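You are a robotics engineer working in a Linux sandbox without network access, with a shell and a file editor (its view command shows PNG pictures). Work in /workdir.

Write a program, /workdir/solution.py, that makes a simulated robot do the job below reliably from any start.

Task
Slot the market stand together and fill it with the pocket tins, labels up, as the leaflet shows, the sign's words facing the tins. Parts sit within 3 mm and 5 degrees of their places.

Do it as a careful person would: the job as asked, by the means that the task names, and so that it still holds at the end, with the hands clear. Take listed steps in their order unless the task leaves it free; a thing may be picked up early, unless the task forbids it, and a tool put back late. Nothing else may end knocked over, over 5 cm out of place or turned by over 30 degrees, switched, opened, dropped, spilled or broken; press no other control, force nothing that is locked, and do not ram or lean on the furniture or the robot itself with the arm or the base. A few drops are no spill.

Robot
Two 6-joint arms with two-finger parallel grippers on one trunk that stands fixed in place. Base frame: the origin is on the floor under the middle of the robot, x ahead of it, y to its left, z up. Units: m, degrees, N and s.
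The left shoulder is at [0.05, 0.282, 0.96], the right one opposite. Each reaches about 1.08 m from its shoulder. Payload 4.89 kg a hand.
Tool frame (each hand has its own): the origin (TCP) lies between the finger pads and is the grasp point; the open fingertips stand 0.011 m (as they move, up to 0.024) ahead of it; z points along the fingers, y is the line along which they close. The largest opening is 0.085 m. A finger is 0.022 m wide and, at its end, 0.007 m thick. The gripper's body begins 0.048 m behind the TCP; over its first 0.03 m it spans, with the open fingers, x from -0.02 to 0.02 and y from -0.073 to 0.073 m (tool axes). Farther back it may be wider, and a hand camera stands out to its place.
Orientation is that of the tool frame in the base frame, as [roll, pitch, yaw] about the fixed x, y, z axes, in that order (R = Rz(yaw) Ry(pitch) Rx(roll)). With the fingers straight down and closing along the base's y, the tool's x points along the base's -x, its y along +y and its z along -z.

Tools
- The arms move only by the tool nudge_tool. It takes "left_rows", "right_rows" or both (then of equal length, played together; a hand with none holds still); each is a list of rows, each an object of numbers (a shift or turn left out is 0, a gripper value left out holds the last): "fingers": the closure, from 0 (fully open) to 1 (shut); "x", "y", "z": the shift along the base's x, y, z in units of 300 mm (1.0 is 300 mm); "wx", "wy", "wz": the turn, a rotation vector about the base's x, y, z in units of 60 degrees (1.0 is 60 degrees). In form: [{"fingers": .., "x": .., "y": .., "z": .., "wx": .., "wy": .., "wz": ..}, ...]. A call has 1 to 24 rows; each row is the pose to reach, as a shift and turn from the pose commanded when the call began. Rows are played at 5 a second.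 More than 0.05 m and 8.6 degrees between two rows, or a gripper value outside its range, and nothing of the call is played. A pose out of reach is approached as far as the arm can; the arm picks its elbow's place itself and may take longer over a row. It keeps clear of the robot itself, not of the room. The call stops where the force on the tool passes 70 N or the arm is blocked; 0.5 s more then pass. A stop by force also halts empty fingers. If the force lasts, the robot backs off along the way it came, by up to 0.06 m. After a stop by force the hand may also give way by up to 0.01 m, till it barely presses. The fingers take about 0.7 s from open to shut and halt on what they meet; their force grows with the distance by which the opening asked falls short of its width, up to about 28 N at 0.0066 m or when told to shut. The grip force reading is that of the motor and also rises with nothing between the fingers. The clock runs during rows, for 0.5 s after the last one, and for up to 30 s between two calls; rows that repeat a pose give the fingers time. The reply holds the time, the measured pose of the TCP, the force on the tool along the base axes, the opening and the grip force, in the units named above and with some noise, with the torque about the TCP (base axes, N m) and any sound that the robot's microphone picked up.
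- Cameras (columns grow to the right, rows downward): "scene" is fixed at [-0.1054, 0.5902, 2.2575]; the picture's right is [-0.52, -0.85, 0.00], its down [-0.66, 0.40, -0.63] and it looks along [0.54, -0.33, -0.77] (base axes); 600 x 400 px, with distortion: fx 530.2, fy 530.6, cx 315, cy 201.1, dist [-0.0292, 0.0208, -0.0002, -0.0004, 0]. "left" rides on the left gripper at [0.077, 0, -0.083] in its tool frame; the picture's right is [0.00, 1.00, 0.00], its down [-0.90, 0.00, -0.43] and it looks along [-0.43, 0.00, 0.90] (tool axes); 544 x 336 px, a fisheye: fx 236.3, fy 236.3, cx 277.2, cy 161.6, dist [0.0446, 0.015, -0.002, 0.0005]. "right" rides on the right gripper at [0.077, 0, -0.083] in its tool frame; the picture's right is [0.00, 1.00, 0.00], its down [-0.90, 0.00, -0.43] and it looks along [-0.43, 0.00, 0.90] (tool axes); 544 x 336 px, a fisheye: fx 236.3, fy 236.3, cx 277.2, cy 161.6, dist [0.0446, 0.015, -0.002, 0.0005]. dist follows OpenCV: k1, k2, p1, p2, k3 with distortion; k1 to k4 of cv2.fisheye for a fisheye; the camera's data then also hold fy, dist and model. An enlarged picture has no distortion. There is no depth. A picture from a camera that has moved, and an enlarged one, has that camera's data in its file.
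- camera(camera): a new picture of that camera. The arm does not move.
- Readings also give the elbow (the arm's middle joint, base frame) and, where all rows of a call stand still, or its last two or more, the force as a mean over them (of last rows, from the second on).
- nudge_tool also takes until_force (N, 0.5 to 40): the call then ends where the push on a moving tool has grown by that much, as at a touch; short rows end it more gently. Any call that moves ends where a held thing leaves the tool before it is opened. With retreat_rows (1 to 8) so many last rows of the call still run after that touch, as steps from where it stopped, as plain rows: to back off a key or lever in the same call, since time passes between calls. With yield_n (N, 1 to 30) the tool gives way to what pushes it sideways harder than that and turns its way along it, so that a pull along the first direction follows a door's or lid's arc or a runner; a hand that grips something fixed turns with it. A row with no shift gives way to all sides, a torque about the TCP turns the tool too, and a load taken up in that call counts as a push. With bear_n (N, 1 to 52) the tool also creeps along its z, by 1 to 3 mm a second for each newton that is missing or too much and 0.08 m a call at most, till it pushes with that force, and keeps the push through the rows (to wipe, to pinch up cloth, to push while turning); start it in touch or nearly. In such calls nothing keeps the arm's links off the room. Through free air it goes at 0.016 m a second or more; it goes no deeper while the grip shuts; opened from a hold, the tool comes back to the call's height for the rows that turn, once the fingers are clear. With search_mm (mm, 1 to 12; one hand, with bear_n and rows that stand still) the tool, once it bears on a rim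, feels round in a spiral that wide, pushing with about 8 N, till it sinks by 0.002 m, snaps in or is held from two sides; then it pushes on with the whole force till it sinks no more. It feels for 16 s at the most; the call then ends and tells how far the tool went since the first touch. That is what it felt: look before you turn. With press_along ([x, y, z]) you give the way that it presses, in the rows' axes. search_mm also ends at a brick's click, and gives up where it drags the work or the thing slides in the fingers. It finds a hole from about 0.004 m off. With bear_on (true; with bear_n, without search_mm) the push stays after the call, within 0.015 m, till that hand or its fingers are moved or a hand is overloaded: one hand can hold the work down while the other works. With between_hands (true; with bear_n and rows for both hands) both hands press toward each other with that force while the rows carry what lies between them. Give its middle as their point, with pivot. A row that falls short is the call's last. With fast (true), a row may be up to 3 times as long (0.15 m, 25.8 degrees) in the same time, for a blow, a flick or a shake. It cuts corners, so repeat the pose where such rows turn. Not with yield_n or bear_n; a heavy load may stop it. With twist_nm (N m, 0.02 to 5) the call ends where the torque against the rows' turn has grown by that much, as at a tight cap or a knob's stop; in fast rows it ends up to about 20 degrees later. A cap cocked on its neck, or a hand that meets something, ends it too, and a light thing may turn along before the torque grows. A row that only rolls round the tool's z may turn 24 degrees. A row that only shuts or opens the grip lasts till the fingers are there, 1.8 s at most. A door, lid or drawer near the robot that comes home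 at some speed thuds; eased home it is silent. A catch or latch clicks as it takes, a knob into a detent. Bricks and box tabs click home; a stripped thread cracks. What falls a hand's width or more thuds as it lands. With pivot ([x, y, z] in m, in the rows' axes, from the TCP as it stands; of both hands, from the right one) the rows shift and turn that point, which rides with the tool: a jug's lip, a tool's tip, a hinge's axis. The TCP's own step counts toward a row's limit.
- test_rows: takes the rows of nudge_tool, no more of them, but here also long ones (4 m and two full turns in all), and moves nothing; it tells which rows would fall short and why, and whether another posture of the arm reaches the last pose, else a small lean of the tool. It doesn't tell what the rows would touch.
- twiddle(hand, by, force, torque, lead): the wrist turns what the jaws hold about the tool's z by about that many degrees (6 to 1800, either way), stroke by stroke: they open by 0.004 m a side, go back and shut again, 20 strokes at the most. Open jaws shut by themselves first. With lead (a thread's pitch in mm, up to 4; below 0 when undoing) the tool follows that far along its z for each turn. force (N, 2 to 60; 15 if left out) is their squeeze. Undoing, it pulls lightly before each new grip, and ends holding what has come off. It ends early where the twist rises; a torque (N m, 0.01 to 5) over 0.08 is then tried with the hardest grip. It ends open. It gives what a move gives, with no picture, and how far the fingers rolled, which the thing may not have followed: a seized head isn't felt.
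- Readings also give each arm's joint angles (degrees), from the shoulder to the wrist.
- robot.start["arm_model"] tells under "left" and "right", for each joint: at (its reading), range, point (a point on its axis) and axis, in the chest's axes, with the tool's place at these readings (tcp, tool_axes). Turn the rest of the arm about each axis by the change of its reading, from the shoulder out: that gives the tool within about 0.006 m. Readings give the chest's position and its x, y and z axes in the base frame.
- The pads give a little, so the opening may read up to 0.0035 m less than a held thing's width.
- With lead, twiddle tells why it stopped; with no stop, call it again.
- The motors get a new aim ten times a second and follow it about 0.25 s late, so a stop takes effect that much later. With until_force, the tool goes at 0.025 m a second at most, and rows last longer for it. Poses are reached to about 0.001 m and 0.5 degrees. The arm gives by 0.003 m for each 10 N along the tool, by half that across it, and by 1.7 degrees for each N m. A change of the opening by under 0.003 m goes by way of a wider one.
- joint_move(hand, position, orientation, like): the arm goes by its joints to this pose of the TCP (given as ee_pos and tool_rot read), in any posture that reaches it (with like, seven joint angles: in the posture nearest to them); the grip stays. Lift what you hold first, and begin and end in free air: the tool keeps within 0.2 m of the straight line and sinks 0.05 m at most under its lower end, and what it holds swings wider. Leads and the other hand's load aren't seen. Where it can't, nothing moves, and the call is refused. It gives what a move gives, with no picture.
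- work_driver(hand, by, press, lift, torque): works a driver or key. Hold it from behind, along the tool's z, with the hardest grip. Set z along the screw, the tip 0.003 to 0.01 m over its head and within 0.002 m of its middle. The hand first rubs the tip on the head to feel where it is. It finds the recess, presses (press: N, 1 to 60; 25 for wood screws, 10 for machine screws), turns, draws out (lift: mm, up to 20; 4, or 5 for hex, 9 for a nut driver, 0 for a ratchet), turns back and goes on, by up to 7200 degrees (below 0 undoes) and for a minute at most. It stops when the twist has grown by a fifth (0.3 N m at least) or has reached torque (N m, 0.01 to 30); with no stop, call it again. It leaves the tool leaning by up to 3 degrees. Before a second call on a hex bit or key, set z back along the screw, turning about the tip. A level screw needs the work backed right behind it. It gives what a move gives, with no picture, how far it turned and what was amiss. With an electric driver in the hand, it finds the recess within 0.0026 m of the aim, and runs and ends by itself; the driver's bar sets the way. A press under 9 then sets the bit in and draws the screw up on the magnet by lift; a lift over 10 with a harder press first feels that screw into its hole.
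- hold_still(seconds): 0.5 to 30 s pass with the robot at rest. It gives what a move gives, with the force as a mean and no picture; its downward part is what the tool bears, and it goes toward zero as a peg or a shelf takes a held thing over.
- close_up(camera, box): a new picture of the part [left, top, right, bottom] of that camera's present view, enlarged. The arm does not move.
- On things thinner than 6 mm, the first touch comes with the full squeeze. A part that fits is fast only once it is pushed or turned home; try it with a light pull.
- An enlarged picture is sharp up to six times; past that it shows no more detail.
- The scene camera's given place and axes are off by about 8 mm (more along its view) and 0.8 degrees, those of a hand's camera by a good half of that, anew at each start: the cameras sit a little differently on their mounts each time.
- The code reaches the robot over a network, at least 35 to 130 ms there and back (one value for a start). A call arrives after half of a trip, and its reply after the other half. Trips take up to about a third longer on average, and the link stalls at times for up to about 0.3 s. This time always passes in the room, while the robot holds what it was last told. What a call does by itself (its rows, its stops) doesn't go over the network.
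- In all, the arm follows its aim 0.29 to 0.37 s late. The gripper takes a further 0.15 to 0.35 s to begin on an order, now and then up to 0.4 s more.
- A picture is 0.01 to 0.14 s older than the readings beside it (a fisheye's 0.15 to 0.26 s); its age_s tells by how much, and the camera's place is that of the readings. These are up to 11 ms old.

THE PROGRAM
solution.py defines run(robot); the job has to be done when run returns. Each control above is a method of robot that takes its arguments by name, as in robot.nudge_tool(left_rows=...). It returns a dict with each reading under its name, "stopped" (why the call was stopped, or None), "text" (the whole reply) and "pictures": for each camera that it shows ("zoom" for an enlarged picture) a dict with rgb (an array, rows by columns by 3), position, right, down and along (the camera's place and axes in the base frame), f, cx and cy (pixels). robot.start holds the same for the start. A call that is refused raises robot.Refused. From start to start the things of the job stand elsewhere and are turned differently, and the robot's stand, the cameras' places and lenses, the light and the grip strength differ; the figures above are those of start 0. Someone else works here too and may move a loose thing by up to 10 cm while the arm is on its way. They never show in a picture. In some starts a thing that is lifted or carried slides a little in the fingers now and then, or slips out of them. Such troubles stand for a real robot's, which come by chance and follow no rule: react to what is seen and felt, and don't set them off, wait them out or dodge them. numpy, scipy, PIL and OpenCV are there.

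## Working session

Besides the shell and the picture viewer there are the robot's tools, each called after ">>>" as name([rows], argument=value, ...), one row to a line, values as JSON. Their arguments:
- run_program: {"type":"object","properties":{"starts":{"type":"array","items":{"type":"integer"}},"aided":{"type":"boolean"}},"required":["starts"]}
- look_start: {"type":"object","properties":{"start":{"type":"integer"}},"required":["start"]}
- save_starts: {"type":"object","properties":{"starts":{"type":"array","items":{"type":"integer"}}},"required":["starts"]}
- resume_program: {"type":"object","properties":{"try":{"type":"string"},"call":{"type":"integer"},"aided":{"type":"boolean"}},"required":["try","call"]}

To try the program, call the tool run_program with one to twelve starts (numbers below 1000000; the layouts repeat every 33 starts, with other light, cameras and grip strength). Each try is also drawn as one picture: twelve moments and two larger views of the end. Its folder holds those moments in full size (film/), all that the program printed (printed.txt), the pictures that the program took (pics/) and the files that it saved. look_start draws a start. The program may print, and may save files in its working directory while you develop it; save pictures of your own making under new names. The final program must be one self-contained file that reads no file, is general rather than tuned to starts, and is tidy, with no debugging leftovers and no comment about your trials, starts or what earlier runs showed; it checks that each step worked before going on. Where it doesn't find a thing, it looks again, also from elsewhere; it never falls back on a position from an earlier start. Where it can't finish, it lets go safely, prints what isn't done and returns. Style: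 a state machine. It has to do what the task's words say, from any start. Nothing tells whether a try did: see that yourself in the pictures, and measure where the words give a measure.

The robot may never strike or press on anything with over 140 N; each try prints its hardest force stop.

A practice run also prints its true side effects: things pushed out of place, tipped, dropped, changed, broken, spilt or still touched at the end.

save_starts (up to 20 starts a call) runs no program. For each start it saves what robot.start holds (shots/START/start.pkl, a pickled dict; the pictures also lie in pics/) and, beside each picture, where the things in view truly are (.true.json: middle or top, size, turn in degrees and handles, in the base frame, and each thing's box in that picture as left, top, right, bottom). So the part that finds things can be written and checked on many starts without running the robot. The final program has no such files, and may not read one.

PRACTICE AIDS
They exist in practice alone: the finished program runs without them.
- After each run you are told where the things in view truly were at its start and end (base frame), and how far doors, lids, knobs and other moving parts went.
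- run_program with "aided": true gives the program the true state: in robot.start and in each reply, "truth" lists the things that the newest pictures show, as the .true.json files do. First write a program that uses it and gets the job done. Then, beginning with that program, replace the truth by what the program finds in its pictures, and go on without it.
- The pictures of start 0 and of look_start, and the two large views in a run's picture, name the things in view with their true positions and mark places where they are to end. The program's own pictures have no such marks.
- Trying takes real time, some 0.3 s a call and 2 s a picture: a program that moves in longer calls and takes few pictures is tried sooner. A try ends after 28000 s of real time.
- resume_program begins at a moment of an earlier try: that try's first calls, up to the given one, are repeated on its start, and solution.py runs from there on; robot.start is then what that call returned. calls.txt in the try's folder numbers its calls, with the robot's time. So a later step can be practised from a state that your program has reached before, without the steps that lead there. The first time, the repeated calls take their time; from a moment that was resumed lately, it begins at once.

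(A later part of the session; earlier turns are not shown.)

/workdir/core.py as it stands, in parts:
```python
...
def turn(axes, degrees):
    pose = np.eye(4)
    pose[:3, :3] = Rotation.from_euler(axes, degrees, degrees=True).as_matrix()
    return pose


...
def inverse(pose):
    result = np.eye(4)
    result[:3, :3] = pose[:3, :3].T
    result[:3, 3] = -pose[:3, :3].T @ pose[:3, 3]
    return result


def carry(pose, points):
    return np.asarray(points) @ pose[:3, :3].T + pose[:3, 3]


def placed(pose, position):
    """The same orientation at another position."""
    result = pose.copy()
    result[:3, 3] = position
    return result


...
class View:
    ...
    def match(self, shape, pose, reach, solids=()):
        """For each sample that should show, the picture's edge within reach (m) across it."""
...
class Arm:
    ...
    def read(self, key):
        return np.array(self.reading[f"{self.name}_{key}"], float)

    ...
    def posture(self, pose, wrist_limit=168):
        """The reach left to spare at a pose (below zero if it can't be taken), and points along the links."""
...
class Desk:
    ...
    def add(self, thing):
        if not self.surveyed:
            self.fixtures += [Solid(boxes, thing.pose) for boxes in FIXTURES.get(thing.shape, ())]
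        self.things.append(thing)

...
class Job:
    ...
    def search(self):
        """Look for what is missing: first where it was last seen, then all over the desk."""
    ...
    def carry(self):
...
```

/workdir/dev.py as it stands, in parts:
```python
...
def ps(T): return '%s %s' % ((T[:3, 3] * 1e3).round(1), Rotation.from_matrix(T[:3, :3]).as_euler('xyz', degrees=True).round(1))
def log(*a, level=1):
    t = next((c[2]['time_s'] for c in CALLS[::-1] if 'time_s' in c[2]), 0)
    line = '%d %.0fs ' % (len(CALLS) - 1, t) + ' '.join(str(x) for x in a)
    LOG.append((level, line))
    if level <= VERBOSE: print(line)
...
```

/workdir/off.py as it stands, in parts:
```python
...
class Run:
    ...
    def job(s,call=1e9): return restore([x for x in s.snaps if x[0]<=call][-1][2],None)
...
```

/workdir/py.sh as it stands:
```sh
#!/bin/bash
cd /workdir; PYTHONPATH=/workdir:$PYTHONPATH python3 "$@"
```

>>> run_program(starts=[114,116,123,113])

```text
start 114: the program ran to its end; ended at 579 s after 280 calls; force stops 0; side effects: none; picture: runs/023_start114/film.png
truly, at the start (base frame, m): stand plinth middle [0.888, -0.048, 0.751], turned -90.0 degrees; stepped side middle [0.887, -0.418, 0.825], turned -90.0 degrees; stepped side middle [0.887, -0.47, 0.825], turned -90.0 degrees; tin shelf middle [0.867, 0.357, 0.762], turned 8.0 degrees; calendula pocket tin middle [0.79, -0.229, 0.758], turned -51.0 degrees; calendula pocket tin middle [0.719, -0.165, 0.749], turned 175.0 degrees; calendula pocket tin middle [0.87, -0.284, 0.758], turned -152.0 degrees; tin shelf middle [0.878, 0.28, 0.762], turned 8.0 degrees; comfrey pocket tin middle [0.712, -0.263, 0.749], turned -109.0 degrees; comfrey pocket tin middle [0.883, -0.36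, 0.758], turned 47.0 degrees; comfrey pocket tin middle [0.72, -0.349, 0.749], turned 106.0 degrees; tin shelf middle [0.89, 0.203, 0.762], turned 8.0 degrees; lavender pocket tin middle [0.718, -0.05, 0.749], turned 132.0 degrees; lavender pocket tin middle [0.783, -0.31, 0.758], turned -93.0 degrees; lavender pocket tin middle [0.963, -0.36, 0.758], turned -176.0 degrees; green sign middle [0.9, 0.134, 0.78], turned 8.0 degrees
truly, at the end (base frame, m): stand plinth middle [0.888, -0.048, 0.751], turned -90.0 degrees; stepped side middle [0.896, 0.05, 0.824], turned -90.0 degrees; stepped side middle [0.896, -0.146, 0.824], turned -90.0 degrees; tin shelf middle [0.825, -0.048, 0.787], turned -90.0 degrees; calendula pocket tin middle [0.79, -0.229, 0.758], turned -51.0 degrees; calendula pocket tin middle [0.719, -0.165, 0.749], turned 175.0 degrees; calendula pocket tin middle [0.87, -0.284, 0.758], turned -152.0 degrees; tin shelf middle [0.883, -0.048, 0.817], turned -90.0 degrees; comfrey pocket tin middle [0.712, -0.263, 0.749], turned -109.0 degrees; comfrey pocket tin middle [0.883, -0.36, 0.758], turned 47.0 degrees; comfrey pocket tin middle [0.72, -0.349, 0.749], turned 106.0 degrees; tin shelf middle [0.941, -0.048, 0.847], turned 90.0 degrees; lavender pocket tin middle [0.718, -0.05, 0.749], turned 132.0 degrees; lavender pocket tin middle [0.783, -0.31, 0.758], turned -93.0 degrees; lavender pocket tin middle [0.963, -0.36, 0.758], turned -176.0 degrees; green sign middle [0.983, -0.048, 0.899], turned -90.0 degrees
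The stand is assembled and filled.
280 579s cpu 85 s

start 116: the program ran to its end; ended at 664 s after 332 calls; force stops 0; side effects: none; picture: runs/023_start116/film.png
truly, at the start (base frame, m): stand plinth middle [0.665, -0.52, 0.751], turned -135.0 degrees; stepped side middle [0.402, -0.781, 0.825], turned -135.0 degrees; stepped side middle [0.366, -0.818, 0.825], turned -135.0 degrees; tin shelf middle [0.928, -0.21, 0.762], turned -42.0 degrees; calendula pocket tin middle [0.483, -0.695, 0.758], turned -135.0 degrees; calendula pocket tin middle [0.293, -0.625, 0.749], turned 165.0 degrees; calendula pocket tin middle [0.465, -0.576, 0.758], turned 30.0 degrees; tin shelf middle [0.876, -0.268, 0.762], turned -42.0 degrees; comfrey pocket tin middle [0.487, -0.441, 0.749], turned -72.0 degrees; comfrey pocket tin middle [0.356, -0.564, 0.749], turned 101.0 degrees; comfrey pocket tin middle [0.383, -0.686, 0.758], turned -61.0 degrees; tin shelf middle [0.824, -0.326, 0.762], turned -42.0 degrees; lavender pocket tin middle [0.525, -0.653, 0.758], turned 65.0 degrees; lavender pocket tin middle [0.594, -0.363, 0.749], turned -122.0 degrees; lavender pocket tin middle [0.497, -0.794, 0.758], turned 139.0 degrees; green sign middle [0.778, -0.379, 0.78], turned -42.0 degrees
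truly, at the end (base frame, m): stand plinth middle [0.665, -0.52, 0.751], turned -135.0 degrees; stepped side middle [0.601, -0.595, 0.824], turned -135.0 degrees; stepped side middle [0.74, -0.457, 0.824], turned -135.0 degrees; tin shelf middle [0.62, -0.476, 0.787], turned 45.0 degrees; calendula pocket tin middle [0.483, -0.695, 0.758], turned -135.0 degrees; calendula pocket tin middle [0.293, -0.625, 0.749], turned 165.0 degrees; calendula pocket tin middle [0.465, -0.576, 0.758], turned 30.0 degrees; tin shelf middle [0.661, -0.517, 0.817], turned 45.0 degrees; comfrey pocket tin middle [0.487, -0.441, 0.749], turned -72.0 degrees; comfrey pocket tin middle [0.356, -0.564, 0.749], turned 101.0 degrees; comfrey pocket tin middle [0.383, -0.686, 0.758], turned -61.0 degrees; tin shelf middle [0.702, -0.557, 0.847], turned 45.0 degrees; lavender pocket tin middle [0.525, -0.653, 0.758], turned 65.0 degrees; lavender pocket tin middle [0.594, -0.363, 0.749], turned -122.0 degrees; lavender pocket tin middle [0.497, -0.794, 0.758], turned 139.0 degrees; green sign middle [0.732, -0.587, 0.899], turned -135.0 degrees
The stand is assembled and filled.
332 664s cpu 99 s

start 123: the program ran to its end; ended at 1192 s after 659 calls; force stops 0; side effects: none; picture: runs/023_start123/film.png
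truly, at the start (base frame, m): stand plinth middle [0.888, 0.002, 0.751], turned -90.0 degrees; stepped side middle [0.887, -0.368, 0.825], turned -90.0 degrees; stepped side middle [0.887, -0.42, 0.825], turned -90.0 degrees; tin shelf middle [0.854, 0.4, 0.762], turned 6.0 degrees; calendula pocket tin middle [0.883, -0.25, 0.758], turned -90.0 degrees; calendula pocket tin middle [0.702, -0.374, 0.749], turned 78.0 degrees; calendula pocket tin middle [0.963, -0.19, 0.758], turned -16.0 degrees; tin shelf middle [0.862, 0.323, 0.762], turned 6.0 degrees; comfrey pocket tin middle [0.85, -0.179, 0.758], turned -89.0 degrees; comfrey pocket tin middle [0.805, -0.27, 0.758], turned 50.0 degrees; comfrey pocket tin middle [0.963, -0.25, 0.758], turned 84.0 degrees; tin shelf middle [0.871, 0.245, 0.762], turned 6.0 degrees; lavender pocket tin middle [0.741, -0.216, 0.756], turned 90.0 degrees; lavender pocket tin middle [0.693, -0.142, 0.749], turned -51.0 degrees; lavender pocket tin middle [0.963, -0.31, 0.758], turned -176.0 degrees; green sign middle [0.879, 0.176, 0.78], turned 6.0 degrees
truly, at the end (base frame, m): stand plinth middle [0.893, 0.006, 0.751], turned -89.0 degrees; stepped side middle [0.902, -0.092, 0.824], turned -89.0 degrees; stepped side middle [0.898, 0.104, 0.824], turned -89.0 degrees; tin shelf middle [0.829, 0.005, 0.787], turned -89.0 degrees; calendula pocket tin middle [0.883, -0.25, 0.758], turned -90.0 degrees; calendula pocket tin middle [0.702, -0.374, 0.749], turned 78.0 degrees; calendula pocket tin middle [0.963, -0.19, 0.758], turned -16.0 degrees; tin shelf middle [0.886, 0.006, 0.817], turned -89.0 degrees; comfrey pocket tin middle [0.85, -0.179, 0.758], turned -89.0 degrees; comfrey pocket tin middle [0.805, -0.27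, 0.758], turned 50.0 degrees; comfrey pocket tin middle [0.963, -0.25, 0.758], turned 84.0 degrees; tin shelf middle [0.944, 0.007, 0.847], turned -89.0 degrees; lavender pocket tin middle [0.74, -0.216, 0.756], turned 90.0 degrees; lavender pocket tin middle [0.693, -0.142, 0.749], turned -51.0 degrees; lavender pocket tin middle [0.963, -0.31, 0.758], turned -176.0 degrees; green sign middle [0.881, 0.151, 0.761], turned 2.0 degrees
Not done: sign
659 1192s cpu 125 s

start 113: the program ran to its end; ended at 593 s after 273 calls; force stops 0; side effects: none; picture: runs/023_start113/film.png
truly, at the start (base frame, m): stand plinth middle [0.629, -0.556, 0.751], turned -135.0 degrees; stepped side middle [0.364, -0.824, 0.825], turned -135.0 degrees; stepped side middle [0.327, -0.861, 0.825], turned -135.0 degrees; tin shelf middle [0.894, -0.271, 0.762], turned -44.0 degrees; calendula pocket tin middle [0.445, -0.738, 0.758], turned -135.0 degrees; calendula pocket tin middle [0.279, -0.691, 0.754], turned 10.0 degrees; calendula pocket tin middle [0.474, -0.688, 0.758], turned -55.0 degrees; tin shelf middle [0.841, -0.328, 0.762], turned -44.0 degrees; comfrey pocket tin middle [0.31, -0.61, 0.749], turned -151.0 degrees; comfrey pocket tin middle [0.384, -0.538, 0.749], turned 170.0 degrees; comfrey pocket tin middle [0.501, -0.794, 0.758], turned 39.0 degrees; tin shelf middle [0.787, -0.384, 0.762], turned -44.0 degrees; lavender pocket tin middle [0.445, -0.613, 0.758], turned 177.0 degrees; lavender pocket tin middle [0.379, -0.649, 0.758], turned 131.0 degrees; lavender pocket tin middle [0.459, -0.837, 0.758], turned 139.0 degrees; green sign middle [0.738, -0.435, 0.78], turned -44.0 degrees
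truly, at the end (base frame, m): stand plinth middle [0.629, -0.556, 0.751], turned -135.0 degrees; stepped side middle [0.703, -0.491, 0.824], turned -135.0 degrees; stepped side middle [0.564, -0.63, 0.824], turned -135.0 degrees; tin shelf middle [0.583, -0.51, 0.787], turned 45.0 degrees; calendula pocket tin middle [0.445, -0.738, 0.758], turned -135.0 degrees; calendula pocket tin middle [0.279, -0.691, 0.754], turned 10.0 degrees; calendula pocket tin middle [0.474, -0.688, 0.758], turned -55.0 degrees; tin shelf middle [0.624, -0.551, 0.817], turned 45.0 degrees; comfrey pocket tin middle [0.31, -0.61, 0.749], turned -151.0 degrees; comfrey pocket tin middle [0.384, -0.538, 0.749], turned 170.0 degrees; comfrey pocket tin middle [0.501, -0.795, 0.758], turned 39.0 degrees; tin shelf middle [0.665, -0.592, 0.847], turned 45.0 degrees; lavender pocket tin middle [0.445, -0.613, 0.758], turned 177.0 degrees; lavender pocket tin middle [0.379, -0.649, 0.758], turned 131.0 degrees; lavender pocket tin middle [0.459, -0.837, 0.758], turned 139.0 degrees; green sign middle [0.692, -0.624, 0.911], turned -135.0 degrees
Not done: sign
273 593s cpu 62 s
```

```bash
cd /workdir && cat > sg.py <<'E'
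# sg.py RUNPREFIX : the course of the sign's seating
import sys,glob,re
for d in sorted(glob.glob('/workdir/runs/%s*'%sys.argv[1])):
    L=[l[2:] for l in open(d+'/log.txt').read().split('\n') if l[:1] in '01' and l]
    k=next((i for i,l in enumerate(L) if ' sign cost' in l),len(L)); out=[]; rub=[]
    for l in L[k:]:
        v=[[float(x) for x in g.split()] for g in re.findall(r'\[([-0-9. e]+)\]',l)]
        if ' rub ' in l: rub.append(v[0]); continue
        if rub: out.append('r%d(y%.0f,z%.0f)'%(len(rub),rub[-1][1],rub[-1][2])); rub=[]
        if ' peck ' in l: out.append('p(%.1f,%.0f)%.0f'%tuple(v[0]))
        elif ' ends ' in l: out.append('E%.0f/%.0f'%tuple(v[0]))
        elif ' in hand ' in l: out.append('H%.0f'%v[1][1]+('' if min(v[2] or [0])>=65 else '?'))
        elif ' carry ' in l: out.append('\n  C:'+' '.join(l.split()[3:5])+(' lean %.0f'%v[1][0] if v else ''))
        elif ' verify ' in l: out.append('V(%.0f,%.0f,%.0f;%.0f)'%(*v[0],v[1][1]))
        elif 'HALT' in l or 'SOUND' in l: out.append(l[:90])
    print(d[-12:],' '.join(out)[:int(sys.argv[2]) if len(sys.argv)>2 else 1500])
E
python3 sg.py 023 2200
```

```text
023_start113 
  C:sign 1.2 lean 0 126 290s HALTED the rows fell short 
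  C:sign 1.2 lean 0 131 302s HALTED the rows fell short 
  C:sign 1.2 lean 0 136 315s HALTED the rows fell short 
  C:sign 1.2 lean 0 141 328s HALTED the rows fell short 
  C:sign 1.2 lean 0 146 341s HALTED the rows fell short 
  C:sign 1.2 lean 0 151 354s HALTED the rows fell short 
  C:sign 1.2 lean 0 156 366s HALTED the rows fell short 
  C:sign 1.2 lean 0 161 379s HALTED the rows fell short 
  C:sign 1.2 lean 0 166 391s HALTED the rows fell short 
  C:sign 1.2 lean 0 
  C:rest 0.4 lean 0 H0 p(0.0,0)13 p(0.0,-0)10 p(-1.1,0)4 p(-0.7,0)0 
  C:sign 0.6 lean 0 H-0 p(0.5,-2)29 p(0.5,-2)29 p(-0.6,1)34 p(0.7,-2)28 p(0.6,-2)28 H0 218 498s HALTED the rows fell short 
  C:sign 0.6 lean 0 H-0 p(-0.1,-2)39 H0 236 526s HALTED the rows fell short 
  C:sign 0.6 lean 0 H-0 p(-0.1,-2)35 p(0.4,-1)36 253 554s HALTED the rows fell short 
  C:sign 0.6 lean 0 H0 p(0.0,-3)37 H-0 268 579s HALTED the rows fell short
023_start114 
  C:sign 22.7 lean 9 H0 p(-0.4,-2)22 r1(y-1,z22) p(-0.3,-0)21 r1(y0,z22) p(-0.7,0)21 r5(y6,z20) p(-0.6,6)20 r7(y13,z18) p(-0.4,12)11 H0 E11/12 
  C:sign again H-0 p(-0.5,-2)22 r1(y-2,z22) p(-0.6,-1)22 r3(y2,z21) p(-0.1,2)21 r2(y5,z20) p(-0.3,5)20 r1(y6,z20) p(-0.2,6)20 r7(y12,z17) p(-0.2,12)14 H0 E14/16 H-0 p(-0.6,3)22 r1(y2,z22) p(-0.4,2)22 r1(y1,z22) p(-0.6,1)22 r1(y-0,z22) p(-0.8,0)21 r1(y-2,z22) p(-0.6,-2)21 r1(y-4,z21) p(-0.6,-3)21 r1(y-4,z21) p(-0.4,-4)21 r2(y-5,z21) p(0.1,-5)21 r5(y-10,z19) p(0.2,-10)12 H-0 E12/13 
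  C:sign again H0 p(-0.2,-2)22 r1(y-1,z23) p(-0.1,-1)22 r5(y4,z21) p(0.6,4)21 r2(y6,z21) p(0.9,6)21 r1(y7,z20) p(0.5,7)20 r4(y11,z19) p(0.5,11)16 r1(y11,z16) p(0.5,11)11 H0 E8/10 V(-2,0,0;0)
023_start116 
  C:sign 1.2 lean 0 H-0 p(0.0,-2)32 p(-0.7,3)31 p(0.7,-2)32 H0 p(2.1,3)32 p(-1.3,-2)12 r8(y7,z10) p(-1.1,7)2 H-0 E2/2 
  C:sign again H0 p(0.2,-3)31 p(-0.4,2)26 p(-0.3,2)22 H6 p(2.0,-2)31 p(-0.9,2)21 p(-1.4,2)11 r1(y1,z11) p(-1.2,0)11 r7(y-7,z10) p(-1.3,-7)-1 H0 E-1/-1 
  C:sign again H0 p(-1.2,-2)12 r1(y-2,z12) p(-1.2,-1)12 r7(y7,z10) p(-1.0,7)8 r1(y8,z7) p(-1.1,8)-0 H-0 E-2/-1 V(-0,1,0;-0)
023_start123 
  C:sign 20.6 lean 8 H0 p(0.2,-2)21 r8(y7,z20) p(0.0,7)20 r3(y11,z18) p(0.7,10)16 r1(y11,z16) p(0.4,11)14 H-1 E14/18 H-0 p(-0.0,3)19 r6(y-4,z18) p(-0.3,-3)11 H-2 E9/19 H-0 p(0.3,-2)20 r4(y1,z20) p(0.2,1)20 r1(y3,z20) p(0.2,3)20 r2(y6,z20) p(0.6,5)19 r1(y6,z19) p(0.8,6)19 r1(y8,z19) p(0.5,7)19 r4(y10,z17) p(0.9,11)10 H-0 E9/12 
  C:sign again H-0 p(1.1,-2)22 r4(y2,z20) p(0.6,2)20 r9(y9,z19) p(0.5,9)19 r3(y14,z17) p(0.6,13)10 H0 E10/12 
  C:sign again H-0 p(0.4,-3)21 r1(y-2,z22) p(0.0,-3)21 r1(y-0,z21) p(-0.3,0)21 r14(y12,z18) p(-0.5,12)18 H-0 p(1.4,3)11 H-1 E11/16 H-1 p(0.1,-2)23 p(0.5,-3)21 r5(y2,z20) p(0.5,2)20 r3(y5,z19) p(0.0,6)12 H-2 E13/19 H-0 p(0.0,3)20 r1(y2,z20) p(0.1,2)20 r2(y-0,z20) p(-0.6,-0)20 r5(y-6,z19) p(-0.4,-6)19 r4(y-9,z19) p(-0.1,-9)19 r3(y-12,z18) p(-0.5,-12)18 r1(y-14,z18) H-0 p(-1.0,-2)20 r15(y11,z20) p(-2.1,10)20 r1(y12,z20) p(-2.4,10)20 H-0 p(0.9,3)21 r1(y1,z21) p(1.1,2)21 r2(y-0,z20) p(0.9,-0)20 r1(y-2,z20) p(1.0,-2)20 r1(y-1,z20) p(0.9,-2)20 r2(y-5,z20) p(1.0,-5)19 r9(y-12,z18) H-0 p(-1.6,-2)18 r5(y3,z18) p(-1.6,3)18 r10(y12,z18) p(-2.4,11)18 r1(y12,z18) 
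  C:rest 0.3 lean 0 H0 p(-1.4,-0)12 p(0.7,-0)12 p(-0.1,-0)12 H-0 p(1.0,-0)13 p(-0.9,-0)13 p(1.9,-0)13 H-0 p(0.1,0)13 p(-2.0,0)13 p(3.5,0)13 H0 p(1.3,1)13 p(-1.7,-1)13 p(-0.0,-1)13 H-0 p(3.0,-1)13 p(-4.1,-0)13 p(-2.9,0)13 H-0 p(2.9,0)13 p(-1.2,-0)13 p(1.6,-0)13 H0 p(0.2,-1)13 p(-2.5,-0)13 p(1.4,1)13 H0 p(-0.8,-1)13 p(-4.1,-1)13 p(-4.0,0)13 H-0 p(3.1,0)13 p(-1.8,-0)13 p(1.1,-1)13
```

```bash
cd /workdir && grep -m2 -B3 "fell short" runs/023_start113/log.txt | cut -c1-150; cat > _v.py <<'E'
from off import *
R=Run('023_start113')
for i in (126,218): print(R.calls[i][0],list(R.calls[i][1]),[l for l in R.calls[i][2]['text'].split('\n') if not re.match(r'(left|right)_|chest|time',l)])
j=R.job(125); print(ps(j.arms[0].pose),ps(j.arms[1].pose))
for i in (124,125,126): r=R.calls[i][2]; print(r['left_ee_pos'],r['left_tool_rot'],r['left_elbow'],r['right_ee_pos'],r['right_elbow'])
E
./py.sh _v.py
```

```text
1|124 285s == ALIGN
1|125 285s   support [-0.6  0.1 -0. ] [-0.1  0.   0. ] [89.] 122
1|125 285s   support [-0.1  0.4 -0. ] [-0.1 -0.  -0. ] [40.] 19
1|126 290s HALTED the rows fell short
--
1|129 298s == ALIGN
1|130 298s   support [-0.2  0.  -0. ] [-0.  0.  0.] [87.] 116
1|130 298s   support [-0.1  0.4 -0. ] [-0.1 -0.  -0. ] [28.] 17
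1|131 302s HALTED the rows fell short
nudge_tool ['left_rows'] ['left hand out of reach, approached as far as the arm can: row 19 (row 19: the arm would meet the other arm; short by 0.011 m and 1.0 degrees)', "left joints allow a turn about the tool's z of: [170.0, -170.0]"]
nudge_tool ['right_rows'] ['right hand out of reach, approached as far as the arm can: row 1 (row 1: the arm would meet the other arm; short by 0.004 m and 0.0 degrees)', "right joints allow a turn about the tool's z of: [240.0, -100.0]"]
[-767.   502.1  336.2] [-179.9    0.1 -135.2] [ 94.8  40.6 203.2] [-179.8   20.4   90.1]
[0.4394, 0.3399, 1.0994] [-179.9, 0.1, 179.9] [-0.0648, 0.3919, 1.3627] [0.7246, -0.595, 0.9663] [0.291, -0.4946, 1.3082]Traceback (most recent call last):
  File "/workdir/_v.py", line 5, in <module>
    for i in (124,125,126): r=R.calls[i][2]; print(r['left_ee_pos'],r['left_tool_rot'],r['left_elbow'],r['right_ee_pos'],r['right_elbow'])
                                                   ~^^^^^^^^^^^^^^^
KeyError: 'left_ee_pos'
```

```bash
cd /workdir && cat > _v.py <<'E'
from off import *
def chain(a,r):
    T=placed(turn('xyz',r[a.name+'_tool_rot']),r[a.name+'_ee_pos']); p=inverse(a.desk)@T
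    L=carry(a.desk,a.posture(p)[1]); up=np.linspace(a.base,L[0],8)
    hand=np.linspace(L[-1],T[:3,3],10)
    return np.vstack([up,np.linspace(L[0],L[5],12),L[6:],hand]),['upper']*8+['fore']*12+['wrist']*3+['hand']*10,L[0]
seen=set()
for d in sorted(glob.glob('runs/01[5-9]*')+glob.glob('runs/02*')):
  try: R=Run(d[5:])
  except Exception: continue
  for i,c in enumerate(R.calls):
    t=c[2].get('text','')
    if 'would meet' in t:
        m=re.search(r'would meet ([^;]*); short by ([0-9.]+)',t)
        try: j=R.job(i); A,B=[chain(a,c[2]) for a in j.arms]
        except Exception as e: print(d,i,m[1],'?'); continue
        D=np.linalg.norm(A[0][:,None]-B[0][None],axis=2); a,b=np.unravel_index(D.argmin(),D.shape)
        s='%s %s: %.3f left %s%d right %s%d elbow model err %.3f'%(d[5:],m[1],D.min(),A[1][a],a,B[1][b],b,np.linalg.norm(A[2]-c[2]['left_elbow']))
        k=(d,A[1][a],B[1][b],round(D.min(),2))
        if k not in seen: seen.add(k); print(i,s)
E
./py.sh _v.py
```

```text
runs/015_start14 191 the robot's body ?
runs/015_start14 192 the robot's body ?
50 018_start109 the other arm: 0.099 left hand32 right fore14 elbow model err 0.009
66 018_start109 the other arm: 0.055 left hand32 right wrist21 elbow model err 0.006
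79 018_start109 the other arm: 0.055 left hand32 right wrist21 elbow model err 0.008
126 023_start113 the other arm: 0.219 left hand32 right wrist21 elbow model err 0.007
202 023_start113 the other arm: 0.186 left hand32 right wrist21 elbow model err 0.009
218 023_start113 the other arm: 0.203 left hand32 right wrist21 elbow model err 0.008
268 023_start113 the other arm: 0.206 left hand32 right wrist21 elbow model err 0.009
```

```bash
cd /workdir && cat > _v.py <<'E'
from off import *
def chain(a,r):
    T=placed(turn('xyz',r[a.name+'_tool_rot']),r[a.name+'_ee_pos']); p=inverse(a.desk)@T
    L=carry(a.desk,a.posture(p,180)[1]); up=np.linspace(a.base,L[0],8)
    hand=np.linspace(L[-1],T[:3,3],10)
    return np.vstack([up,np.linspace(L[0],L[5],12),L[6:],hand]),['upper']*8+['fore']*12+['wrist']*3+['hand']*10,T
best={}
for d in sorted(glob.glob('runs/02[123]*')):
  R=Run(d[5:]); j=R.job()
  for i,c in enumerate(R.calls):
    if c[0]=='nudge_tool':
        try: A,B=[chain(a,c[2]) for a in j.arms]
        except Exception: continue
        D=np.linalg.norm(A[0][:,None]-B[0][None],axis=2); a,b=np.unravel_index(D.argmin(),D.shape)
        k=(d[5:],A[1][a]+str(a),B[1][b]+str(b),'would meet' in c[2]['text'])
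        if D.min()<best.get(k,(9,))[0]: best[k]=(D.min(),i)
for k,v in sorted(best.items(),key=lambda x:x[1])[:14]: print(k,'%.3f'%v[0],v[1])
R=Run('023_start113'); j=R.job()
for i in (126,202,218): A,B=[chain(a,R.calls[i][2]) for a in j.arms]; print(ps(A[2]),ps(B[2]),'right wrist in left tool',carry(inverse(A[2]),B[0][19:23]).round(2).tolist())
print(j.arms[0].hand,j.arms[0].link,j.arms[0].upper,j.arms[0].fore,j.arms[0].offset)
E
./py.sh _v.py
```

```text
('023_start116', 'hand32', 'wrist21', False) 0.169 95
('021_start116', 'hand32', 'wrist21', False) 0.171 322
('023_start113', 'hand32', 'wrist22', False) 0.173 182
('023_start113', 'hand32', 'hand25', False) 0.174 185
('023_start113', 'hand32', 'hand24', False) 0.177 173
('022_start116', 'hand32', 'wrist21', False) 0.179 144
('023_start123', 'hand32', 'wrist22', False) 0.181 121
('023_start123', 'hand32', 'hand25', False) 0.182 133
('022_start123', 'hand32', 'wrist22', False) 0.186 41
('021_start123', 'hand32', 'wrist22', False) 0.186 54
('023_start113', 'hand32', 'wrist21', True) 0.186 203
('023_start113', 'hand32', 'wrist21', False) 0.187 254
('021_start113', 'hand32', 'wrist21', False) 0.190 329
('021_start112', 'hand32', 'hand24', False) 0.190 48
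[ 527.7 -401.6 1104.8] [-177.    38.2  132. ] [ 724.6 -595.3  966.2] [-179.8   20.4   45.2] right wrist in left tool [[-0.26, -0.06, 0.08], [-0.23, -0.0, 0.05], [-0.21, 0.06, 0.03], [-0.27, 0.11, 0.09]]
[ 530.1 -413.  1106.4] [-178.    38.8  130.6] [ 720.2 -596.1  926.7] [-179.8  -15.3 -135.1] right wrist in left tool [[-0.22, -0.07, 0.1], [-0.2, -0.01, 0.08], [-0.17, 0.04, 0.05], [-0.23, 0.09, 0.12]]
[ 529.1 -414.8 1087. ] [-178.    38.8  130.6] [ 720.2 -596.3  944.1] [ 179.9  -14.9 -134.9] right wrist in left tool [[-0.25, -0.07, 0.07], [-0.22, -0.02, 0.05], [-0.2, 0.04, 0.03], [-0.26, 0.09, 0.09]]
0.24209131999999997 0.10003032602516553 0.4249424525263979 0.3920616022531217 -0.13392632999999998
```

```bash
cd /workdir && cat > _v.py <<'E'
from off import *
def chain(a,r):
    T=placed(turn('xyz',r[a.name+'_tool_rot']),r[a.name+'_ee_pos']); p=inverse(a.desk)@T
    L=carry(a.desk,a.posture(p,180)[1]); up=np.linspace(a.base,L[0],8)
    return dict(upper=up,fore=np.linspace(L[0],L[5],12),link=L[5:8],wrist=np.linspace(L[7],L[8],4),hand=np.linspace(L[-1],T[:3,3],10)[:7],tcp=T[None,:3,3],cam=carry(T,[[.083,0,-.095]]))
ok={};bad=[]
for d in sorted(glob.glob('runs/02[123]*')):
  R=Run(d[5:]); j=R.job()
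  for i,c in enumerate(R.calls):
    if c[0]=='nudge_tool':
        try: A,B=[chain(a,c[2]) for a in j.arms]
        except Exception: continue
        D={(a,b):np.linalg.norm(A[a][:,None]-B[b][None],axis=2).min() for a in A for b in B}
        if 'would meet' in c[2]['text']: bad.append((i,D))
        else:
            for k,v in D.items(): k=tuple(sorted(k)); ok[k]=min(ok.get(k,9),v)
for i,D in bad[::3]: print(i,[(k,round(float(v),3),round(float(ok[tuple(sorted(k))]),3)) for k,v in D.items() if v<ok[tuple(sorted(k))]+.004])
E
./py.sh _v.py
```

```text
126 [(('wrist', 'upper'), 0.265, 0.262)]
141 [(('wrist', 'upper'), 0.265, 0.262)]
156 [(('fore', 'fore'), 0.413, 0.41), (('link', 'upper'), 0.3, 0.296), (('wrist', 'upper'), 0.263, 0.262)]
202 [(('link', 'upper'), 0.3, 0.296), (('wrist', 'upper'), 0.265, 0.262)]
211 [(('link', 'upper'), 0.3, 0.296), (('wrist', 'upper'), 0.266, 0.262)]
230 []
249 [(('fore', 'fore'), 0.413, 0.41), (('link', 'upper'), 0.299, 0.296), (('wrist', 'upper'), 0.264, 0.262)]
268 []
```

```bash
cd /workdir && ls && wc -l src/*.py && cat mk.sh && cat src/a_geometry.py
```

```text
__pycache__
_e.py
_v.py
bev.py
cal0.pkl
core.py
dev.py
dv.py
ed.py
exp1.py
exp2.py
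exp3.py
exp4.py
fitp.py
hook.py
keep_021.py
kin.py
lg.sh
lib0.py
mk.sh
mont.py
off.py
pics
py.sh
resume.py
rs.py
runs
sg.py
shots
sm.py
solution.py
src
st.py
start0
t1.py
t2.py
t_dry.py
t_fit.py
t_hand.py
t_lean.py
t_plan.py
t_spot.py
t_tins.py
t_why.py
tab.py
tab2.py
verbose.py
vis0.py
  280 src/a_geometry.py
  254 src/b_vision.py
  283 src/c_arm.py
  213 src/d_world.py
  148 src/e_plan.py
  542 src/f_job.py
 1720 total
#!/bin/bash
# mk.sh [dev file ...] : build solution.py from src, with development hooks appended; mk.sh final : without them
cd /workdir; cat src/[a-z]_*.py > core.py; cat core.py hook.py > dev.py
if [ "$1" == final ]; then grep -v '#dev$' core.py > solution.py; else cat dev.py "$@" > solution.py; fi
python3 -m py_compile solution.py
"""Slot the market stand together and fill it with the pocket tins.

The job follows the leaflet: two sides, three shelves, the calendula, comfrey
and lavender tins from the lowest shelf up, and last the sign.

Things are found by fitting their edges to enlarged pictures of the hand
cameras. Poses are 4 x 4 matrices in the desk frame: its origin is the middle
of the plinth's top, x points to the back of the stand, y to the left, z up.
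"""
import contextlib
import enum
import functools
import itertools

import cv2
import numpy as np
from scipy.optimize import least_squares
from scipy.spatial.transform import Rotation

MM = 0.001
UP = np.array([0.0, 0.0, 1.0])
FULL_OPENING = 0.085
SPARE_REACH = 4 * MM

# The kit's dimensions.
DESK_Z = -22 * MM
MAT_Z = -13 * MM
GROOVE_X, GROOVE_Y, GROOVE_DEPTH = 7 * MM, 98 * MM, 14 * MM
TABS = [(-71 * MM, 34 * MM), (-13 * MM, 64 * MM), (45 * MM, 94 * MM)]  # along a side, tread height
TAB_HEIGHT = 13 * MM
FORK_X, FORK_TOP, SIGN_SEAT, NOTCH = 87 * MM, 152 * MM, 120 * MM, 12 * MM
POCKETS = (-60 * MM, 0.0, 60 * MM)
POCKET_FLOOR = 5.5 * MM
ROW_COLOURS = ("calendula", "comfrey", "lavender")


# ---------------------------------------------------------------- poses

def shift(x=0.0, y=0.0, z=0.0):
    pose = np.eye(4)
    pose[:3, 3] = x, y, z
    return pose


def turn(axes, degrees):
    pose = np.eye(4)
    pose[:3, :3] = Rotation.from_euler(axes, degrees, degrees=True).as_matrix()
    return pose


def twist(vector):
    """The pose of a shift (first three numbers) and a rotation vector (last three)."""
    pose = shift(*vector[:3])
    pose[:3, :3] = cv2.Rodrigues(np.array(vector[3:], float))[0]
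    return pose


def inverse(pose):
    result = np.eye(4)
    result[:3, :3] = pose[:3, :3].T
    result[:3, 3] = -pose[:3, :3].T @ pose[:3, 3]
    return result


def carry(pose, points):
    return np.asarray(points) @ pose[:3, :3].T + pose[:3, 3]


def placed(pose, position):
    """The same orientation at another position."""
    result = pose.copy()
    result[:3, 3] = position
    return result


def rotation_between(start, end):
    return Rotation.from_matrix(end[:3, :3] @ start[:3, :3].T).as_rotvec()


def gap_between(a, b):
    """Distance and angle (degrees) between two poses."""
    return np.linalg.norm(a[:3, 3] - b[:3, 3]), np.degrees(np.linalg.norm(rotation_between(a, b)))


def heading_of(pose):
    """The turn about the vertical, read from the y axis."""
    return np.degrees(np.arctan2(-pose[0, 1], pose[1, 1]))


def tilt_of(pose):
    return np.degrees(np.arccos(np.clip(pose[2, 2], -1, 1)))


def wrap(degrees):
    return (degrees + 180) % 360 - 180


def hand_pose(heading, tilt):
    """Fingers down, leaning by tilt toward the heading; the camera trails behind."""
    return turn("yz", [180 - tilt, heading])


# ---------------------------------------------------------------- models of the things

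def boxes_mm(*boxes):
    """Boxes given as (x0, x1, y0, y1, z0, z1) in mm, as an array of low and high corners."""
    return np.sort(np.array(boxes, float).reshape(-1, 3, 2), axis=2).transpose(0, 2, 1) * MM


def corners_of(boxes, margin=0.0):
    """The corners of one box round them all."""
    return np.array(list(itertools.product(*zip(boxes[:, 0].min(0) - margin, boxes[:, 1].max(0) + margin))))


def skin(boxes, spacing):
    """Points that cover the faces of the boxes."""
    points = []
    for low, high in boxes:
        axes = [np.linspace(a, b, int(np.ceil((b - a) / spacing)) + 1) for a, b in zip(low, high)]
        grid = np.stack(np.meshgrid(*axes), -1).reshape(-1, 3)
        points.append(grid[((grid == low) | (grid == high)).any(1)])
    return np.vstack(points)


def polyline(corners, facing=(0, 0, 0), closed=True):
    """Samples (point, tangent, facing) along straight edges between corners given in mm."""
    corners = np.array(corners, float) * MM
    samples = []
    for a, b in list(zip(corners, np.roll(corners, -1, 0)))[:None if closed else -1]:
        length = np.linalg.norm(b - a)
        if length > 5 * MM:
            count = int(np.clip(length / (3 * MM), 3, 30))
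            for part in np.linspace(2 * MM / length, 1 - 2 * MM / length, count):
                samples.append([a + part * (b - a), (b - a) / length, facing])
    return samples


def rectangle(x0, x1, y0, y1, z, facing=(0, 0, 1)):
    return polyline([(x0, y0, z), (x1, y0, z), (x1, y1, z), (x0, y1, z)], facing)


def circle(x, z, radius, count, rise=1.0, outward=0.0):
    samples = []
    for angle in np.arange(count) * 2 * np.pi / count:
        out = np.array([np.cos(angle), np.sin(angle), 0])
        samples.append([(radius * out + (x, 0, z)) * MM, np.cross(UP, out), rise * UP + outward * out])
    return samples


def board(outline, thickness):
    """The edges of an upright board with this outline (x, z)."""
    half = thickness / 2
    samples = [s for y in (-half, half) for s in polyline([(x, y, z) for x, z in outline])]
    return samples + [s for x, z in outline for s in polyline([(x, -half, z), (x, half, z)], closed=False)]


class Shape:
    """A thing's visible edges, and boxes that stand for its bulk.

    Spans tell, for each axis along which fingers can close on it, where they then touch it (mm).
    """

    def __init__(self, name, samples, boxes, round_=False, **spans):
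        self.name, self.boxes, self.round = name, boxes, round_
        self.spans = {"xyz".index(axis): np.array(span) * MM for axis, span in spans.items()}
        self.points, self.tangents, self.facings = np.array(samples, float).transpose(1, 0, 2)
        self.rising = round_ & (self.facings[:, 2] == 1)  # a label's edge, which is whiter outside
        self.skin = skin(boxes, 8 * MM)
        self.middle = (self.skin.min(0) + self.skin.max(0)) / 2

    def closing_axis(self, grip):
        return max(self.spans, key=lambda axis: abs(grip[axis, 1]))

    def width(self, grip):
        """How wide the thing is between the pads; a grip is the tool's pose in the thing's frame."""
        return np.ptp(self.spans[self.closing_axis(grip)])


def plinth_shape():
    samples = rectangle(-118, 118, -118, 118, 0) + rectangle(-114, -100, -110, 110, 0)
    samples += rectangle(-92.7, 106.7, 93.05, 102.95, 0) + rectangle(-92.7, 106.7, -102.95, -93.05, 0)
    return Shape("plinth", samples, boxes_mm((-118, 118, -118, 118, -22, 0)))


def side_shape():
    outline, boxes = [(-99, 1)], []
    for (x, z), front in zip(np.array(TABS) / MM, (-99, -41, 17)):
        outline += [(front, z), (x - 10, z), (x - 10, z + 10), (x - 8, z + 13), (x + 8, z + 13),
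                    (x + 10, z + 10), (x + 10, z), (front + 58, z)]
        boxes += [(front, 99, -4.5, 4.5, 0, z), (x - 9, x + 9, -4.5, 4.5, 0, z + 13)]
    outline += [(75, 152), (82, 152), (83.3, 148), (83.3, 132), (90.7, 132), (90.7, 148), (92, 152),
                (99, 152), (99, 1)]
    boxes += [(75, 99, -4.5, 4.5, 0, 132), (75, 82.5, -4.5, 4.5, 130, 152), (91.5, 99, -4.5, 4.5, 130, 152)]
    return Shape("side", board(outline, 9), boxes_mm(*boxes), x=(75, 99), y=(-4.5, 4.5))


def shelf_shape():
    samples = rectangle(-114, 114, -26, 26, 11, (0, 0, 0)) + rectangle(-114, 114, -26, 26, 0, (0, 0, 0))
    samples += rectangle(-103.2, -92.8, -10.6, 10.6, 11) + rectangle(92.8, 103.2, -10.6, 10.6, 11)
    for x in POCKETS:
        samples += circle(x / MM, 11, 21.2, 28)
    return Shape("shelf", samples, boxes_mm((-114, 114, -26, 26, 0, 11)), y=(-26, 26), z=(0, 11))


def sign_shape():
    outline = [(-114, 1), (-114, 62), (114, 62), (114, 1), (103.3, 1), (103.3, 13), (92.7, 13), (92.7, 1),
               (-92.7, 1), (-92.7, 13), (-103.3, 13), (-103.3, 1)]
    face = (0, -1, 0)
    samples = board(outline, 6) + polyline([(-80.5, -3, 19), (80.5, -3, 19), (80.5, -3, 55), (-80.5, -3, 55)], face)
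    boxes = boxes_mm((-114, 114, -3, 3, 13, 62), (-92.7, 92.7, -3, 3, 0, 14),
                     (-114, -103.3, -3, 3, 0, 14), (103.3, 114, -3, 3, 0, 14))
    return Shape("sign", samples, boxes, y=(-3, 3), z=(0, 62))


def tin_shape():
    samples = circle(0, 19, 18.3, 48) + circle(0, 1.0, 19.3, 24, -0.15, 1.0)
    boxes = boxes_mm((-20, 20, -9, 9, 0, 19), (-9, 9, -20, 20, 0, 19), (-16, 16, -16, 16, 0, 19))
    return Shape("tin", samples, boxes, round_=True, x=(-20, 20), y=(-20, 20), z=(0, 19))


PLINTH, SIDE, SHELF, SIGN, TIN = plinth_shape(), side_shape(), shelf_shape(), sign_shape(), tin_shape()


def fingertip(opening):
    """How far the fingertips stand ahead of the TCP."""
    return np.sqrt(0.0572 ** 2 - (opening / 2 - 0.006) ** 2) - 0.0331


def gripper_boxes(opening):
    tip, gap = fingertip(opening) / MM, opening / 2 / MM
    boxes = [(-20, 20, -40, 40, -90, -48), (-39, 39, -39, 39, -200, -88)]
    for s in (-1, 1):
        boxes += [(-11, 11, s * gap, s * (gap + 7), tip - 36, tip),
                  (-8, 8, s * (gap + 7), s * (gap + 12), tip - 36, tip - 8),
                  (-18, 18, s * gap, s * (gap + 16), -60, tip - 33),
                  (-14, 14, s * gap, s * (gap + 31), -60, tip - 41),
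                  (-20, 20, s * 30, s * max(62, gap + 31), -90, -46)]
    return boxes_mm(*boxes)


CAMERA_BOXES = boxes_mm((64, 102, -15, 15, -113, -76), (38, 70, -7, 7, -127, -98), (-58, -28, -22, 22, -120, -76))


class Solid:
    """Boxes at a pose."""

    def __init__(self, boxes, pose=np.eye(4)):
        self.boxes, self.back = boxes, inverse(pose)
        corners = carry(pose, corners_of(boxes))
        self.low, self.high = corners.min(0), corners.max(0)


def hidden(eye, points, solids):
    """Which points the solids hide from the eye."""
    result = np.zeros(len(points), bool)
    for solid in solids:
        origin = carry(solid.back, eye)
        rays = (carry(solid.back, points) - origin)[:, None] + 1e-12
        a, b = (solid.boxes[:, 0] + 0.3 * MM - origin) / rays, (solid.boxes[:, 1] - 0.3 * MM - origin) / rays
        enter, leave = np.minimum(a, b).max(2), np.maximum(a, b).min(2)
        result |= ((enter < leave) & (enter < 1) & (leave > 0)).any(1)
    return result


def clearance(points, solids, enough=0.03):
    """The least distance from the points to the solids; negative inside them."""
    x, y, z = np.ascontiguousarray(points.T)
    least, low, high = enough, np.array([x.min(), y.min(), z.min()]), np.array([x.max(), y.max(), z.max()])
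    for solid in solids:
        (x0, y0, z0), (x1, y1, z1) = solid.low - max(least, 0), solid.high + max(least, 0)
        if low[2] < z1 and low[1] < y1 and high[1] > y0 and low[0] < x1 and high[0] > x0:
            near = points[(z < z1) & (z > z0) & (y < y1) & (y > y0) & (x < x1) & (x > x0)]
            if len(near):
                near = carry(solid.back, near)[:, None]
                beyond = np.maximum(solid.boxes[:, 0] - near, near - solid.boxes[:, 1])
                distance = np.linalg.norm(np.maximum(beyond, 0), axis=2) + np.minimum(beyond.max(2), 0)
                least = min(least, distance.min())
    return least
```

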